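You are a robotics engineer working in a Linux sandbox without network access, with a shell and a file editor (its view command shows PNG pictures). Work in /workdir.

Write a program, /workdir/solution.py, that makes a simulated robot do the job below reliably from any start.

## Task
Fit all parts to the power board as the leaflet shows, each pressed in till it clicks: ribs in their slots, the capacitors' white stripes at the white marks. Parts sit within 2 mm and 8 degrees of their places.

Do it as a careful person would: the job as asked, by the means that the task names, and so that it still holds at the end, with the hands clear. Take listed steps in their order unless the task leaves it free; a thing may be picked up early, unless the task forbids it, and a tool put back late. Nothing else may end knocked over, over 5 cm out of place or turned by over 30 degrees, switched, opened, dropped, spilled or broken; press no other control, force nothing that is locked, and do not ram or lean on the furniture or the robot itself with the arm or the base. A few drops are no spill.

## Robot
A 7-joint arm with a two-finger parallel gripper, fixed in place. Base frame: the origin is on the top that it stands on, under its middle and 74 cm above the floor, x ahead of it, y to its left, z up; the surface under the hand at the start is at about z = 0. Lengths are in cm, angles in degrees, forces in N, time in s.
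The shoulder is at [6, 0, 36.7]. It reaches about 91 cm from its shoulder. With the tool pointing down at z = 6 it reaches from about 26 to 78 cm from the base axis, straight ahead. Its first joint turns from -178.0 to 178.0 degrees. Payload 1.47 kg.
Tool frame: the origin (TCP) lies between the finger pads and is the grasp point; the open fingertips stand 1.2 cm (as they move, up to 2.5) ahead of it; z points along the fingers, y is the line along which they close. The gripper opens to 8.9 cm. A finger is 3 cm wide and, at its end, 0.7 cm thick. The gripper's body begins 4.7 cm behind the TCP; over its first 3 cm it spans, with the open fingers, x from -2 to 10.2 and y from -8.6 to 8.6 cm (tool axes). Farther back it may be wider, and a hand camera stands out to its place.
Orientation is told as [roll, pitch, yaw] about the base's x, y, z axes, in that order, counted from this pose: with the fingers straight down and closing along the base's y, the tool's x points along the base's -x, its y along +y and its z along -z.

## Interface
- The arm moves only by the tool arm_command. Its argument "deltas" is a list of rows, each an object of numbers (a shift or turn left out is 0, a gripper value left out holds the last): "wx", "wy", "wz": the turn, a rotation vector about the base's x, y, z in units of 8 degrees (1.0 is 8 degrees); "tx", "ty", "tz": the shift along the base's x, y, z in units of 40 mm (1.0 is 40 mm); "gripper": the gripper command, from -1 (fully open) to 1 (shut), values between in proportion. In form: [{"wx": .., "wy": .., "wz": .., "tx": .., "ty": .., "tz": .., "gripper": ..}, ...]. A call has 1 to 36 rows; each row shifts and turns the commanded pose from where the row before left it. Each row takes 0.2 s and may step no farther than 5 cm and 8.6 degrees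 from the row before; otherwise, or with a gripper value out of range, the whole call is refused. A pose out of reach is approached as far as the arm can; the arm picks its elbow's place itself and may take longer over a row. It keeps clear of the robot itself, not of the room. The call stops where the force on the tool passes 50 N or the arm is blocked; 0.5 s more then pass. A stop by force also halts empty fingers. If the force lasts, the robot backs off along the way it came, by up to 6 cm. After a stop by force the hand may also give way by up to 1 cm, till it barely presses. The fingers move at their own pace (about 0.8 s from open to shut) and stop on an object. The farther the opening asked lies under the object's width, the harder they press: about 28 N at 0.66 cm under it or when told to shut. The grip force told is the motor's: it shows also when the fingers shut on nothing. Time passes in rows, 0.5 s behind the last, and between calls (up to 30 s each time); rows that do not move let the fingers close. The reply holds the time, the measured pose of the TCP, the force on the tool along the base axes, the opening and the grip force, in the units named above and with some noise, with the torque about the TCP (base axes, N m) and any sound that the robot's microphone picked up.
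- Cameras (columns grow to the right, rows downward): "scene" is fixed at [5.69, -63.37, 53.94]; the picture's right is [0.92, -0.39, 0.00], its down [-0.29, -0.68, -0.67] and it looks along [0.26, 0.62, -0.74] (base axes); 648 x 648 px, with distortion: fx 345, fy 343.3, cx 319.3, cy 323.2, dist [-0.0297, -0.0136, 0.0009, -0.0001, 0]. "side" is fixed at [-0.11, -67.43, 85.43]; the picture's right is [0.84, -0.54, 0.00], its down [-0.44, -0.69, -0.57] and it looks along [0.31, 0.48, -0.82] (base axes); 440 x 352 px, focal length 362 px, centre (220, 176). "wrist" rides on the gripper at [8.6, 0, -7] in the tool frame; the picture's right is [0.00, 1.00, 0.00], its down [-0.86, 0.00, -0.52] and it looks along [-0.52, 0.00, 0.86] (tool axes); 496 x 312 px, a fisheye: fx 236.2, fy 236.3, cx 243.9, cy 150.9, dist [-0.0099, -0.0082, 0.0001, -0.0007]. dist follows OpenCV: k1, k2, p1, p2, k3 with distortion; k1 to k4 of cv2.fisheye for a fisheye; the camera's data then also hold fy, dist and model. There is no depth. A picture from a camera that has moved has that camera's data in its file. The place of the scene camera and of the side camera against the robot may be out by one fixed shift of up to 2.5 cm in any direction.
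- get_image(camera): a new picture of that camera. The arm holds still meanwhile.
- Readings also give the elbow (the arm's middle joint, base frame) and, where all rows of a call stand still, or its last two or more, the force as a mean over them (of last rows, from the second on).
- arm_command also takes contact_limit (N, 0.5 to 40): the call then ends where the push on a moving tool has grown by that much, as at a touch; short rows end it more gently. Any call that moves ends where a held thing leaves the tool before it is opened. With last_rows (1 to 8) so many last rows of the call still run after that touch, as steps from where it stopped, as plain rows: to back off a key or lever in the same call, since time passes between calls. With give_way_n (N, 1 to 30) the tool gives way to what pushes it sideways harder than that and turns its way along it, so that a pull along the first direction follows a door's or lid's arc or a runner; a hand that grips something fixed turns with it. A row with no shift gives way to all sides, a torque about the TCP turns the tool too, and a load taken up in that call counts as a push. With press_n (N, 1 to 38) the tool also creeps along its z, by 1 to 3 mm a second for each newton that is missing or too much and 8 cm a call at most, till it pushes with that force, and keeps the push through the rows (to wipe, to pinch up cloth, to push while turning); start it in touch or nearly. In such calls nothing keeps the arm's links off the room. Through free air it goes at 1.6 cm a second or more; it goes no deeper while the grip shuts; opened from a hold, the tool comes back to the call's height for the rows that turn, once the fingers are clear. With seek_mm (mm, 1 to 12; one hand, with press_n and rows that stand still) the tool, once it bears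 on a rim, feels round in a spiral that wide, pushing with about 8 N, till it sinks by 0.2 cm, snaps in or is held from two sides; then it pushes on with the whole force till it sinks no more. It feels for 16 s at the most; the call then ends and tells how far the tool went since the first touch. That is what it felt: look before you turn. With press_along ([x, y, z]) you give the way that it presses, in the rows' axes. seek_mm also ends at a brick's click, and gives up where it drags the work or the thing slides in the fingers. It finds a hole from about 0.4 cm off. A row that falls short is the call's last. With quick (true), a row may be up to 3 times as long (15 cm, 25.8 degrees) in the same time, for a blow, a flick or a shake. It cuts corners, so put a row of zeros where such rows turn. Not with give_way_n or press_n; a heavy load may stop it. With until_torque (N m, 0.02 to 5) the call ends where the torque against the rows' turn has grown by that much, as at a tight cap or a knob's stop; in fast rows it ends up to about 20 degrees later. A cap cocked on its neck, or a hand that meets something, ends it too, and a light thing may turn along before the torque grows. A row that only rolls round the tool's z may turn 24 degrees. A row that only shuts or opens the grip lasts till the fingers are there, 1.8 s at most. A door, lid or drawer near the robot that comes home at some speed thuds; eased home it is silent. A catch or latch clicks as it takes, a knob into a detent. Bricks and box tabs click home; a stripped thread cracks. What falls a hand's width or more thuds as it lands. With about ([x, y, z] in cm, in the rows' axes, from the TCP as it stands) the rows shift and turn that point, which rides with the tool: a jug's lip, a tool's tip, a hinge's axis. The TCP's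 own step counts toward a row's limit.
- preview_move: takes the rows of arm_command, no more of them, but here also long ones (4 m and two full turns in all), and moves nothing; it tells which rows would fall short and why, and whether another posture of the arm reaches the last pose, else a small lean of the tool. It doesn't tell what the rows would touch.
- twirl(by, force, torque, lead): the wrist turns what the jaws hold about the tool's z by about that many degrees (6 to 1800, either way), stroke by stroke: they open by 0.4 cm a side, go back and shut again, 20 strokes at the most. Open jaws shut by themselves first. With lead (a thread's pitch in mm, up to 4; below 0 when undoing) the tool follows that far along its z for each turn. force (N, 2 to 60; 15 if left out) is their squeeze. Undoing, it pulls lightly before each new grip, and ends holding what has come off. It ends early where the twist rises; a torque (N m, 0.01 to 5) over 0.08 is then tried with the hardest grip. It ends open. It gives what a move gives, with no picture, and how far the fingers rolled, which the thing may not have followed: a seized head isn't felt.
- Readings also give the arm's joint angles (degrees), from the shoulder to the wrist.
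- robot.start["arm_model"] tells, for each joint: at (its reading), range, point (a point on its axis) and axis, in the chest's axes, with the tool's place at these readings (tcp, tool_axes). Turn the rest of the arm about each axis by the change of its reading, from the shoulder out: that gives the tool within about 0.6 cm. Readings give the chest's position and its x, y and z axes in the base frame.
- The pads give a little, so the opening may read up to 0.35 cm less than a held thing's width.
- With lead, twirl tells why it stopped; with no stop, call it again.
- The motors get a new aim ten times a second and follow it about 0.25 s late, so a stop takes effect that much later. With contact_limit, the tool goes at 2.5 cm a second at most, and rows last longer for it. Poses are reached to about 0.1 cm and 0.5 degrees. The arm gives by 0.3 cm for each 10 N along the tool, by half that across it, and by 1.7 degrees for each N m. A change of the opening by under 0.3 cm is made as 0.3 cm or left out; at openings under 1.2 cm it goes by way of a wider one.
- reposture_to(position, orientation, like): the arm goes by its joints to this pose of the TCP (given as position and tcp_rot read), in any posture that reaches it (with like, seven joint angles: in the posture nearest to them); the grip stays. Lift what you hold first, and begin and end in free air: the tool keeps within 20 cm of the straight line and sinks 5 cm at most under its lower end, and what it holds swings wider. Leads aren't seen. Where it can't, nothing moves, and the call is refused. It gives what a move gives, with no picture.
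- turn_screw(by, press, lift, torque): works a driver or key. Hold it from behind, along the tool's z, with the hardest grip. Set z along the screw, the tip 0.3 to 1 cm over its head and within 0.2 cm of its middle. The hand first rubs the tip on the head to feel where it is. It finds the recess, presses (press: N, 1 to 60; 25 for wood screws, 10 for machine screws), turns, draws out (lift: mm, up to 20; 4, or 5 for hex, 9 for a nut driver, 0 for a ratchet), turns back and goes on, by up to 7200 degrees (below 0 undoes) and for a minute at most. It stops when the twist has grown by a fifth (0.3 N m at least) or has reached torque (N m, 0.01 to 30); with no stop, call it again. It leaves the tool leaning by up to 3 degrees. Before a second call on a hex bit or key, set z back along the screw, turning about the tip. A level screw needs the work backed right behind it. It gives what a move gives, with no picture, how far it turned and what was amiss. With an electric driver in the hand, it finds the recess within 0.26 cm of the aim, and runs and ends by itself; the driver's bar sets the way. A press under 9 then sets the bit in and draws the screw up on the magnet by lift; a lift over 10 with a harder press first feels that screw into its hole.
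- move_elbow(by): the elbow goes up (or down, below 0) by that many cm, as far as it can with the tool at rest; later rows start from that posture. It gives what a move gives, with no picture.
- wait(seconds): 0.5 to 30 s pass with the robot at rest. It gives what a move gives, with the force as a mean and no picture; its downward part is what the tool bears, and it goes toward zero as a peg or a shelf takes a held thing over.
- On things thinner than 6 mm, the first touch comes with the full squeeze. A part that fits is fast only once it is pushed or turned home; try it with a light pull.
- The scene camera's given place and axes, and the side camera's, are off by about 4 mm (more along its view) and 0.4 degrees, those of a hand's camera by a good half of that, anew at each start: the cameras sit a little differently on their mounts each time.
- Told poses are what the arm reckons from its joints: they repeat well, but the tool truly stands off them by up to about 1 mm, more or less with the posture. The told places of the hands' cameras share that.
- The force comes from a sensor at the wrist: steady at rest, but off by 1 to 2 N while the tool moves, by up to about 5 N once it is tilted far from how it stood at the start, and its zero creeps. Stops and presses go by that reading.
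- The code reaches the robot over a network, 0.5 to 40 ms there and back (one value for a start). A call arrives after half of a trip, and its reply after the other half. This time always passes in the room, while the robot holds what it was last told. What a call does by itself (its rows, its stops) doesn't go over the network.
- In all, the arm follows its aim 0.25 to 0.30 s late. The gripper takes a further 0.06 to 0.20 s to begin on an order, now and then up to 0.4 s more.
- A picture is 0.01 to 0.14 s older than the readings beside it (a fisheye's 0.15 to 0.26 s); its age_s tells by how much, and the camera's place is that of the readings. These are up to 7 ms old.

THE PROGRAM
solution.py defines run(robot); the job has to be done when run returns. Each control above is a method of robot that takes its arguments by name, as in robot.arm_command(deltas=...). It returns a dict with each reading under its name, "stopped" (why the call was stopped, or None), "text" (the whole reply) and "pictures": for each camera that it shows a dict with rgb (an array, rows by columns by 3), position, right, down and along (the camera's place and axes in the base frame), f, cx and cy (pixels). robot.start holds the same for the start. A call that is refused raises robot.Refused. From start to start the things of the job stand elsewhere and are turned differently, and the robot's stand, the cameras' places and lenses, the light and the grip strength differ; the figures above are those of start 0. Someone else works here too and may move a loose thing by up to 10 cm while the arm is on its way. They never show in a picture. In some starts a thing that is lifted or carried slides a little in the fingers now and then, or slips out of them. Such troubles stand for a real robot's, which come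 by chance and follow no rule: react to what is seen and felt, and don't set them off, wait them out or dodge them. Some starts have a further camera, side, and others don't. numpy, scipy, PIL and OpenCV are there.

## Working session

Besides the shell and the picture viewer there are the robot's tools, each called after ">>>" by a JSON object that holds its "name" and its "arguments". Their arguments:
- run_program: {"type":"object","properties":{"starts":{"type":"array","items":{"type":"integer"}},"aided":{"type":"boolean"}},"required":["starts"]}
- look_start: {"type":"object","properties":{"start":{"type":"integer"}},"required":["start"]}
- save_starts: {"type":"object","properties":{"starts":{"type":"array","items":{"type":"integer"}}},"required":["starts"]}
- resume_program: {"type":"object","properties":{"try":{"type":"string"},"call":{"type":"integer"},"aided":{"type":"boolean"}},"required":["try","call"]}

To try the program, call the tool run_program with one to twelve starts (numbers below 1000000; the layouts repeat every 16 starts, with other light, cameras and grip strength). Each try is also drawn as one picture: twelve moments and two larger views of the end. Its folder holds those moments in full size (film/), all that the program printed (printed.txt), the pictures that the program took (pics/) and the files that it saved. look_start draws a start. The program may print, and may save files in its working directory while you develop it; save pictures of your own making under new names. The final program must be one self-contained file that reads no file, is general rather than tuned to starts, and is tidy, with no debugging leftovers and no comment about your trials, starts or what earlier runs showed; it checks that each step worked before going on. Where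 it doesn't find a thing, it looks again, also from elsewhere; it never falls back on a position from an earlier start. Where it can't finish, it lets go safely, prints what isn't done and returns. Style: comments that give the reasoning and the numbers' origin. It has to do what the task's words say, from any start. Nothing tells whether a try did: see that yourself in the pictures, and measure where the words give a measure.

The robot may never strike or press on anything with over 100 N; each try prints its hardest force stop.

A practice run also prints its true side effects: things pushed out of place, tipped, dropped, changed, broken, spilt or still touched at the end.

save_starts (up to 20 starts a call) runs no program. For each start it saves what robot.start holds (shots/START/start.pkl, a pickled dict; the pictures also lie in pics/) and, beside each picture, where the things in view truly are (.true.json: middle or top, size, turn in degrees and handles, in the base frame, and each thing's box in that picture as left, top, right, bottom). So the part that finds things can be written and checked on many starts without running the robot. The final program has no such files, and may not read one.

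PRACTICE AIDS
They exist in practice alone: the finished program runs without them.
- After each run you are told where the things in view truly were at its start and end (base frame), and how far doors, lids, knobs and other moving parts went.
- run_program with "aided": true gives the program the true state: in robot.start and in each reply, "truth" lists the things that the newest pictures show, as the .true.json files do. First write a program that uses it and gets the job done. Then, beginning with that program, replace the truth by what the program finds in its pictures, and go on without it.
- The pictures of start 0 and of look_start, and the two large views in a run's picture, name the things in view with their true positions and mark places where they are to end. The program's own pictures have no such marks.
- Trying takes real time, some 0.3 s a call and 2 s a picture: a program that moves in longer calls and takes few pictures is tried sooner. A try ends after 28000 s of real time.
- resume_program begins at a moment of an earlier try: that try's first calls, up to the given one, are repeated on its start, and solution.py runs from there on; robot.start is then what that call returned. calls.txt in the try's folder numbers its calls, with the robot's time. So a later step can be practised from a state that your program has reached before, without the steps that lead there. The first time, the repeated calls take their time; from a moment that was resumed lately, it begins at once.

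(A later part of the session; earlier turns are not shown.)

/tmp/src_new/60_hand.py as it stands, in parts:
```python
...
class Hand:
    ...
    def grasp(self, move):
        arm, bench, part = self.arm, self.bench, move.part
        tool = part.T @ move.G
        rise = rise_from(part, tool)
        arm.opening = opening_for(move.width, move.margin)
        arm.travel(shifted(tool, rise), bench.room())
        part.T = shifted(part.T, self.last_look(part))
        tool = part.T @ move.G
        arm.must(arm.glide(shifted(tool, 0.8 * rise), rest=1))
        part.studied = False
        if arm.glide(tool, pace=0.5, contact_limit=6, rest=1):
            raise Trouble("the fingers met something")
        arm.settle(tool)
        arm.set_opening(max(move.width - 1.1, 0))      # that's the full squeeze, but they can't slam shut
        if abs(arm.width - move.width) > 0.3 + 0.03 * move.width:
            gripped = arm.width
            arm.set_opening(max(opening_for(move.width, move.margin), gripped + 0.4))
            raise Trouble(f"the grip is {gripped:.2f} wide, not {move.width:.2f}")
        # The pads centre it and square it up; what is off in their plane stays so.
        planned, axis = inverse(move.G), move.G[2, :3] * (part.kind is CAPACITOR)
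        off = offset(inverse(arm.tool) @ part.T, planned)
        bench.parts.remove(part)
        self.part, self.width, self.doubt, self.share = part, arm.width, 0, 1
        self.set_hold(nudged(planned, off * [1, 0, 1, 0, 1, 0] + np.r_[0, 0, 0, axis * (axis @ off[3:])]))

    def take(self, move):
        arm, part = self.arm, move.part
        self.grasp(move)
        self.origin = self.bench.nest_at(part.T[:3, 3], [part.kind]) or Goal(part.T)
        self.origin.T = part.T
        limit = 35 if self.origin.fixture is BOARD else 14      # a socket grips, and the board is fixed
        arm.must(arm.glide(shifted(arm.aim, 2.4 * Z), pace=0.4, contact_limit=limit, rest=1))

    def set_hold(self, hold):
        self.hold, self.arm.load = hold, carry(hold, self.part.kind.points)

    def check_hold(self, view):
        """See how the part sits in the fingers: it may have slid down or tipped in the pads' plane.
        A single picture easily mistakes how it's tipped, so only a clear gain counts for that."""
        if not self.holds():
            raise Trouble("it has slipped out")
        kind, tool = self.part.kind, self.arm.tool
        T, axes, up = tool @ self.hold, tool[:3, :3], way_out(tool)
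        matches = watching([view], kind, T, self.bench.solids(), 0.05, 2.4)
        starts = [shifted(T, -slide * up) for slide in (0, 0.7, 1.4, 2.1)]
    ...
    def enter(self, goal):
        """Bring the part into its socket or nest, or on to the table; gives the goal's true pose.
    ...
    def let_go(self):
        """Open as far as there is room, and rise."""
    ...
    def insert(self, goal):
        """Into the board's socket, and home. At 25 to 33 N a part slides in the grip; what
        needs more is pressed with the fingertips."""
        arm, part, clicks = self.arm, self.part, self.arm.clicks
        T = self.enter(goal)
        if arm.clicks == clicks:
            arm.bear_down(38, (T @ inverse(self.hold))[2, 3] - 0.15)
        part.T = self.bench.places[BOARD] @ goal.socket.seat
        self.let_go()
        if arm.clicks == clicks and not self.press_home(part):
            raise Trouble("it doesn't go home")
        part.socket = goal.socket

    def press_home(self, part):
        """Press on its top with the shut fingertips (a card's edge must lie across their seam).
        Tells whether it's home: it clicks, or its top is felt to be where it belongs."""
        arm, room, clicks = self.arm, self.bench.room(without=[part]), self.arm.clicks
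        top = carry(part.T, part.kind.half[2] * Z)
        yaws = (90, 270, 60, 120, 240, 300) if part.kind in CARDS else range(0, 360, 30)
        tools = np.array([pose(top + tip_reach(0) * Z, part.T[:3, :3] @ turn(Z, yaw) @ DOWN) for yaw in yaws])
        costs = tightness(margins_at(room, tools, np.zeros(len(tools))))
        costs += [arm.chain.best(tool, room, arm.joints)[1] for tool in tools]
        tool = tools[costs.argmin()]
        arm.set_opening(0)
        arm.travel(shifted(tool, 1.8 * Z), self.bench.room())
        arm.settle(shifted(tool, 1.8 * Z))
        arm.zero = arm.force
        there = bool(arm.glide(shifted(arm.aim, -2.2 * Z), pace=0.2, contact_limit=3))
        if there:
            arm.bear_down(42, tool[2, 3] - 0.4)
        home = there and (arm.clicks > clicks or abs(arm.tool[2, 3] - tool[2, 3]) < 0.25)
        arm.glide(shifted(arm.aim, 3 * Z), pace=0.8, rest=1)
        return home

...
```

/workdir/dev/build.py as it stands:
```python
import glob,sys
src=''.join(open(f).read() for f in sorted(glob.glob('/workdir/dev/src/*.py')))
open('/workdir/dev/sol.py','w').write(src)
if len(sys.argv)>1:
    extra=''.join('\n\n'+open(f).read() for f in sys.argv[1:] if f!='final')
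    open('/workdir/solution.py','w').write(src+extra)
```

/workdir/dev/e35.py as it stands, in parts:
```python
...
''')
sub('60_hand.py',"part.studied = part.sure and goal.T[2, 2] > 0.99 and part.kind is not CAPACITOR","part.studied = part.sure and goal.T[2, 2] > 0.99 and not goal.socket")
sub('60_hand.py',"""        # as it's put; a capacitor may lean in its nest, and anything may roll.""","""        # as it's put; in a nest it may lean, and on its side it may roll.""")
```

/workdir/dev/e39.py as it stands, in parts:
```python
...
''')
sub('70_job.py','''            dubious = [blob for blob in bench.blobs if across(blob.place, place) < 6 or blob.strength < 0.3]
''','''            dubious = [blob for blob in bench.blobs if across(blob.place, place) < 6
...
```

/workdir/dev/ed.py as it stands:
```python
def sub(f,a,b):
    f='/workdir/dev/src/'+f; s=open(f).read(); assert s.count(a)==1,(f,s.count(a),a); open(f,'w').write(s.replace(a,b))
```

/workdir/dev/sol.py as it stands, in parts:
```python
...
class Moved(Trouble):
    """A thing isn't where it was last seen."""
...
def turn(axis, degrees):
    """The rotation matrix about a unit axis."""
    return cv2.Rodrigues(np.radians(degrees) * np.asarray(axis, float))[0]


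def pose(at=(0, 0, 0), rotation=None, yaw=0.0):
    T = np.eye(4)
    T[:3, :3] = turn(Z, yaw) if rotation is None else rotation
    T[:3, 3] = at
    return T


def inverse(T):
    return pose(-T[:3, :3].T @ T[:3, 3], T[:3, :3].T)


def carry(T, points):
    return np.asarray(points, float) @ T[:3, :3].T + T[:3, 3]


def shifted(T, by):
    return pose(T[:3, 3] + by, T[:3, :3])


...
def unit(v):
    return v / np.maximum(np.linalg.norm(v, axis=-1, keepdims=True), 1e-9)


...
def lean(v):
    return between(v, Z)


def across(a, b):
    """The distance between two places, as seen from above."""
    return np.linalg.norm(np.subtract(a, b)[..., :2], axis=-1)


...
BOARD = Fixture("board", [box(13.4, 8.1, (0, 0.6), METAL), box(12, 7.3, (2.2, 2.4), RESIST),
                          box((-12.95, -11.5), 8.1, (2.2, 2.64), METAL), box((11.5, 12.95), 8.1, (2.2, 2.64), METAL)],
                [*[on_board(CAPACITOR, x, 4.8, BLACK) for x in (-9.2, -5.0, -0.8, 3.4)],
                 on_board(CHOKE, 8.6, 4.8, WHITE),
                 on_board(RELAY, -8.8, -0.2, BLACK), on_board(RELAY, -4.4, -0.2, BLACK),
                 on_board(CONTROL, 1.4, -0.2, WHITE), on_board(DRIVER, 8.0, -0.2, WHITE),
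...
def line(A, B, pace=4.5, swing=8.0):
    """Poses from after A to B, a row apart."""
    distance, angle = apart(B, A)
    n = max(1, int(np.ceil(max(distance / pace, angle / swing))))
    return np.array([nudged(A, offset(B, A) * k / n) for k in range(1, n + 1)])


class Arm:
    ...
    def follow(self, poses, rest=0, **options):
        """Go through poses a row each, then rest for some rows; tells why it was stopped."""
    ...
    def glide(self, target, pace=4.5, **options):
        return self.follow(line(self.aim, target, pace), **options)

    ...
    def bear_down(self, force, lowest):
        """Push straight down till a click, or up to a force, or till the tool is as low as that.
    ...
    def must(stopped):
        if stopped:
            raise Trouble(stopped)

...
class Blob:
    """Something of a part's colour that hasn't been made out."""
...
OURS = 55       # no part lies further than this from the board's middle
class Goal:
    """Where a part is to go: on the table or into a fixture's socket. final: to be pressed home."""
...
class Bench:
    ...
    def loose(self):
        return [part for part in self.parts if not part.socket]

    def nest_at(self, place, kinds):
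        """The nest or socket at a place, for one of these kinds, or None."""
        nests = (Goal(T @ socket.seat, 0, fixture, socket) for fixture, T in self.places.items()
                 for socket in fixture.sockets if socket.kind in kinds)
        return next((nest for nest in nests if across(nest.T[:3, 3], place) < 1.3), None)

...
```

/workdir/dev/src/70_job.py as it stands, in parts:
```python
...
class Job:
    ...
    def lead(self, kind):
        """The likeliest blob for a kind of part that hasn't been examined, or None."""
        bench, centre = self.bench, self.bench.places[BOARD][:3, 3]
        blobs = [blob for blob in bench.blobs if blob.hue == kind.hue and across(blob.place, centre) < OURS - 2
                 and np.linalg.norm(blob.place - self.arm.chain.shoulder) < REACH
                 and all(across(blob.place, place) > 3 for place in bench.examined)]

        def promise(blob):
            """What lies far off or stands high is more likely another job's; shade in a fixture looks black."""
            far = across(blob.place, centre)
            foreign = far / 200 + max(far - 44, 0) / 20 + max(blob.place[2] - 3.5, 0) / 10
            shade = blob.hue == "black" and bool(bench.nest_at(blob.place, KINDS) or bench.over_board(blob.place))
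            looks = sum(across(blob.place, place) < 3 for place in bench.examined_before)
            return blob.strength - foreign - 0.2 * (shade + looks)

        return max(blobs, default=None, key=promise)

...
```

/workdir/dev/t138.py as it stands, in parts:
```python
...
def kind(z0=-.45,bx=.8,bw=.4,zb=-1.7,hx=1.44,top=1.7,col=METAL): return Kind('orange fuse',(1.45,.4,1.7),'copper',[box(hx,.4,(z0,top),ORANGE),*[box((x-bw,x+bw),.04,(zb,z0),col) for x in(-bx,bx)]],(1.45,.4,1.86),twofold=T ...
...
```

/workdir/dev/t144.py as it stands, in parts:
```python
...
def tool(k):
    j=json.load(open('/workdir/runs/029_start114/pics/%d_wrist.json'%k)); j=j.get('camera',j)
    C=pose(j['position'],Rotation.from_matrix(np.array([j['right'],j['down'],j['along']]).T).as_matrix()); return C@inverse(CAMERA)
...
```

```bash
cd /workdir/dev; grep -n "^class Blob" -A12 src/*.py | cut -d- -f3- ; grep -n "^class Goal" -A8 src/*.py | cut -d- -f3-; cat > e43.py <<'E'
from ed import sub
sub('60_hand.py','''        arm.must(arm.glide(shifted(tool, 0.8 * rise), rest=1))
        part.studied = False
''','''        arm.must(arm.glide(shifted(tool, 0.8 * rise), rest=3))
        arm.zero, part.studied = arm.force, False
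''')
sub('60_hand.py','''    def take(self, move):
        arm, part = self.arm, move.part
        self.grasp(move)
        self.origin = self.bench.nest_at(part.T[:3, 3], [part.kind]) or Goal(part.T)
        self.origin.T = part.T
        limit = 35 if self.origin.fixture is BOARD else 14      # a socket grips, and the board is fixed
        arm.must(arm.glide(shifted(arm.aim, 2.4 * Z), pace=0.4, contact_limit=limit, rest=1))
''','''    def take(self, move):
        """Grasp and lift. What leans in its nest is straightened first, or it may jam and lift the block."""
        arm, part = self.arm, move.part
        self.grasp(move)
        nest, axis = self.bench.nest_at(part.T[:3, 3], [part.kind]), part.T[:3, 2]
        if nest and 4 < lean(axis) < 20 and part.T[2, 3] < nest.T[2, 3] + 0.4:
            pivot = pose(carry(part.T, (0.7 * part.kind.depth - part.kind.half[2]) * Z))    # just under the rim
            righting = pivot @ pose(rotation=turn(unit(np.cross(axis, Z)), lean(axis))) @ inverse(pivot)
            if not arm.follow(line(arm.aim, righting @ arm.aim, swing=4), contact_limit=10, rest=1):
                part.T = righting @ part.T
        self.origin, low = nest or Goal(part.T), arm.aim
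        self.origin.T = part.T
        limit = 35 if self.origin.fixture is BOARD else 14      # a socket grips, and the board is fixed
        arm.must(arm.glide(shifted(low, 2.4 * Z), pace=0.4, contact_limit=limit, rest=3))
        if (arm.zero - arm.force)[2] > 2:       # a part weighs under 1 N, a block 4
            arm.glide(low, pace=0.4, rest=1)
            self.let_go()
            raise Moved("the block comes along with it")
''')
sub('60_hand.py','''        needs more is pressed with the fingertips."""
        arm, part, clicks = self.arm, self.part, self.arm.clicks
        T = self.enter(goal)
''','''        needs more is pressed with the fingertips, unless it's out of line: it may rest on the
        rim, and if it slipped off that, the stiff fingertips would slam it down."""
        arm, part, clicks = self.arm, self.part, self.arm.clicks
        T = self.enter(goal)
        in_line = across((arm.tool @ self.hold)[:3, 3], T[:3, 3]) < 0.25
''')
sub('60_hand.py','''        if arm.clicks == clicks and not self.press_home(part):
''','''        if arm.clicks == clicks and not (in_line and self.press_home(part)):
''')
sub('60_hand.py','''        there = bool(arm.glide(shifted(arm.aim, -2.2 * Z), pace=0.2, contact_limit=3))
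        if there:
            arm.bear_down(42, tool[2, 3] - 0.4)
''','''        touched = arm.glide(shifted(arm.aim, -2.2 * Z), pace=0.2, contact_limit=3)
        there = touched and arm.tool[2, 3] < tool[2, 3] + 0.8       # on its catch or lower
        if there:
            arm.bear_down(38, tool[2, 3] - 0.4)
''')
sub('70_job.py','''        """The likeliest blob for a kind of part that hasn't been examined, or None."""
        bench, centre = self.bench, self.bench.places[BOARD][:3, 3]
        blobs = [blob for blob in bench.blobs if blob.hue == kind.hue and across(blob.place, centre) < OURS - 2
''','''        """The likeliest blob for a kind of part that hasn't been examined, or None.
        What has been taken for another kind counts as a faint one, unless a nest bears that out."""
        bench, centre = self.bench, self.bench.places[BOARD][:3, 3]
        alike = [Blob(part.kind.hue, part.T[:3, 3], 0.15) for part in bench.loose()
                 if part.kind is not kind and not bench.nest_at(part.T[:3, 3], [part.kind])]
        blobs = [blob for blob in bench.blobs + alike if blob.hue == kind.hue and across(blob.place, centre) < OURS - 2
''')
E
python3 e43.py; python3 build.py; awk 'length>120' src/*.py
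```

```text
src/45_parts.py:5:class Blob:
    """Something of a part's colour that hasn't been made out."""

    def __init__(self, hue, place, strength):
        self.hue, self.place, self.strength = hue, place, strength
        self.solid = tube(*place[:2], (0, max(place[2] + 2, 3)), 2.4, GREY)
        self.real = strength > (0.2 if hue == "black" else 0.08)        # shadows pass for a weak black


class Part:
    """A part. sure: what it is and which way round are beyond doubt. studied: it's known well
    enough to be taken. doubted: how often a last look hasn't borne that out. socket: the
    one that it has been pressed into."""
src/50_bench.py:15:class Goal:
    """Where a part is to go: on the table or into a fixture's socket. final: to be pressed home."""

    def __init__(self, T, cost=0.0, fixture=None, socket=None, final=False):
        self.T, self.cost, self.fixture, self.socket, self.final = T, cost, fixture, socket, final


class Bench:
    """What is known of the table and the things on it."""
```

```bash
cd /workdir; ls; ls dev | head -100; wc -l dev/src/*.py
```

```text
dev
final_029.py
pics
runs
shots
solution.py
start0
v
a.txt
b.txt
b88_0.pkl
b88_1.pkl
b88_10.pkl
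b88_11.pkl
b88_12.pkl
b88_13.pkl
b88_14.pkl
b88_15.pkl
b88_2.pkl
b88_3.pkl
b88_4.pkl
b88_5.pkl
b88_6.pkl
b88_7.pkl
b88_8.pkl
b88_9.pkl
ba.py
boards.pkl
build.py
c.txt
c110.pkl
d.txt
drops.pkl
e1.py
e2.py
e3.py
e33.py
e34.py
e35.py
e36.py
e37.py
e38.py
e39.py
e4.py
e40.py
e41.py
e42.py
e43.py
e5.py
e6.py
e7.py
e8.py
e9.py
ed.py
fake.py
fix9.pkl
fusesets.pkl
geo.py
he15.npy
holds.pkl
lg.py
m110.pkl
mont.py
new148.txt
old148.txt
rec_010_start12.pkl
rec_012_start1.pkl
rec_012_start6.pkl
rec_012_start9.pkl
res.json
short.sh
sock.pkl
sol.py
src
src_bak10
src_bak11
src_bak12
src_bak13
src_bak14
src_bak15
src_bak16
src_bak17
src_bak18
src_bak19
src_bak20
src_bak4
src_bak5
src_bak6
src_bak7
src_bak8
src_bak9
st_010_start12.pkl
st_012_start1.pkl
st_012_start6.pkl
st_012_start9.pkl
surveys.pkl
surveys28.pkl
t1.py
t10.py
t100.py
t101.py
t102.py
t102b.py
t103.py
t104.py
t105.py
t11.py
t110.py
    97 dev/src/00_head.py
   236 dev/src/10_models.py
   336 dev/src/20_vision.py
   378 dev/src/30_arm.py
    92 dev/src/35_eye.py
   159 dev/src/40_find.py
   192 dev/src/45_parts.py
   288 dev/src/50_bench.py
   287 dev/src/55_plan.py
   259 dev/src/60_hand.py
   226 dev/src/70_job.py
  2550 total
```

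```bash
cd /workdir/dev; diff -ru src_bak20 src
```

```text
diff -ru src_bak20/60_hand.py src/60_hand.py
--- src_bak20/60_hand.py	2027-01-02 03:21:44.026953097 +0000
+++ src/60_hand.py	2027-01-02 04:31:21.414531215 +0000
@@ -41,8 +41,8 @@
         arm.travel(shifted(tool, rise), bench.room())
         part.T = shifted(part.T, self.last_look(part))
         tool = part.T @ move.G
-        arm.must(arm.glide(shifted(tool, 0.8 * rise), rest=1))
-        part.studied = False
+        arm.must(arm.glide(shifted(tool, 0.8 * rise), rest=3))
+        arm.zero, part.studied = arm.force, False
         if arm.glide(tool, pace=0.5, contact_limit=6, rest=1):
             raise Trouble("the fingers met something")
         arm.settle(tool)
@@ -59,12 +59,23 @@
         self.set_hold(nudged(planned, off * [1, 0, 1, 0, 1, 0] + np.r_[0, 0, 0, axis * (axis @ off[3:])]))
 
     def take(self, move):
+        """Grasp and lift. What leans in its nest is straightened first, or it may jam and lift the block."""
         arm, part = self.arm, move.part
         self.grasp(move)
-        self.origin = self.bench.nest_at(part.T[:3, 3], [part.kind]) or Goal(part.T)
+        nest, axis = self.bench.nest_at(part.T[:3, 3], [part.kind]), part.T[:3, 2]
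+        if nest and 4 < lean(axis) < 20 and part.T[2, 3] < nest.T[2, 3] + 0.4:
+            pivot = pose(carry(part.T, (0.7 * part.kind.depth - part.kind.half[2]) * Z))    # just under the rim
+            righting = pivot @ pose(rotation=turn(unit(np.cross(axis, Z)), lean(axis))) @ inverse(pivot)
+            if not arm.follow(line(arm.aim, righting @ arm.aim, swing=4), contact_limit=10, rest=1):
+                part.T = righting @ part.T
+        self.origin, low = nest or Goal(part.T), arm.aim
         self.origin.T = part.T
         limit = 35 if self.origin.fixture is BOARD else 14      # a socket grips, and the board is fixed
-        arm.must(arm.glide(shifted(arm.aim, 2.4 * Z), pace=0.4, contact_limit=limit, rest=1))
+        arm.must(arm.glide(shifted(low, 2.4 * Z), pace=0.4, contact_limit=limit, rest=3))
+        if (arm.zero - arm.force)[2] > 2:       # a part weighs under 1 N, a block 4
+            arm.glide(low, pace=0.4, rest=1)
+            self.let_go()
+            raise Moved("the block comes along with it")
 
     def set_hold(self, hold):
         self.hold, self.arm.load = hold, carry(hold, self.part.kind.points)
@@ -192,14 +203,16 @@
 
     def insert(self, goal):
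         """Into the board's socket, and home. At 25 to 33 N a part slides in the grip; what
-        needs more is pressed with the fingertips."""
+        needs more is pressed with the fingertips, unless it's out of line: it may rest on the
+        rim, and if it slipped off that, the stiff fingertips would slam it down."""
         arm, part, clicks = self.arm, self.part, self.arm.clicks
         T = self.enter(goal)
+        in_line = across((arm.tool @ self.hold)[:3, 3], T[:3, 3]) < 0.25
         if arm.clicks == clicks:
             arm.bear_down(38, (T @ inverse(self.hold))[2, 3] - 0.15)
         part.T = self.bench.places[BOARD] @ goal.socket.seat
         self.let_go()
-        if arm.clicks == clicks and not self.press_home(part):
+        if arm.clicks == clicks and not (in_line and self.press_home(part)):
             raise Trouble("it doesn't go home")
         part.socket = goal.socket
 
@@ -217,9 +230,10 @@
         arm.travel(shifted(tool, 1.8 * Z), self.bench.room())
         arm.settle(shifted(tool, 1.8 * Z))
         arm.zero = arm.force
-        there = bool(arm.glide(shifted(arm.aim, -2.2 * Z), pace=0.2, contact_limit=3))
+        touched = arm.glide(shifted(arm.aim, -2.2 * Z), pace=0.2, contact_limit=3)
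+        there = touched and arm.tool[2, 3] < tool[2, 3] + 0.8       # on its catch or lower
         if there:
-            arm.bear_down(42, tool[2, 3] - 0.4)
+            arm.bear_down(38, tool[2, 3] - 0.4)
         home = there and (arm.clicks > clicks or abs(arm.tool[2, 3] - tool[2, 3]) < 0.25)
         arm.glide(shifted(arm.aim, 3 * Z), pace=0.8, rest=1)
         return home
diff -ru src_bak20/70_job.py src/70_job.py
--- src_bak20/70_job.py	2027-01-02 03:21:44.026976247 +0000
+++ src/70_job.py	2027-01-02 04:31:21.414738775 +0000
@@ -18,9 +18,12 @@
             print("No close look:", trouble)
 
     def lead(self, kind):
-        """The likeliest blob for a kind of part that hasn't been examined, or None."""
+        """The likeliest blob for a kind of part that hasn't been examined, or None.
+        What has been taken for another kind counts as a faint one, unless a nest bears that out."""
         bench, centre = self.bench, self.bench.places[BOARD][:3, 3]
-        blobs = [blob for blob in bench.blobs if blob.hue == kind.hue and across(blob.place, centre) < OURS - 2
+        alike = [Blob(part.kind.hue, part.T[:3, 3], 0.15) for part in bench.loose()
+                 if part.kind is not kind and not bench.nest_at(part.T[:3, 3], [part.kind])]
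+        blobs = [blob for blob in bench.blobs + alike if blob.hue == kind.hue and across(blob.place, centre) < OURS - 2
                  and np.linalg.norm(blob.place - self.arm.chain.shoulder) < REACH
                  and all(across(blob.place, place) > 3 for place in bench.examined)]
 
```

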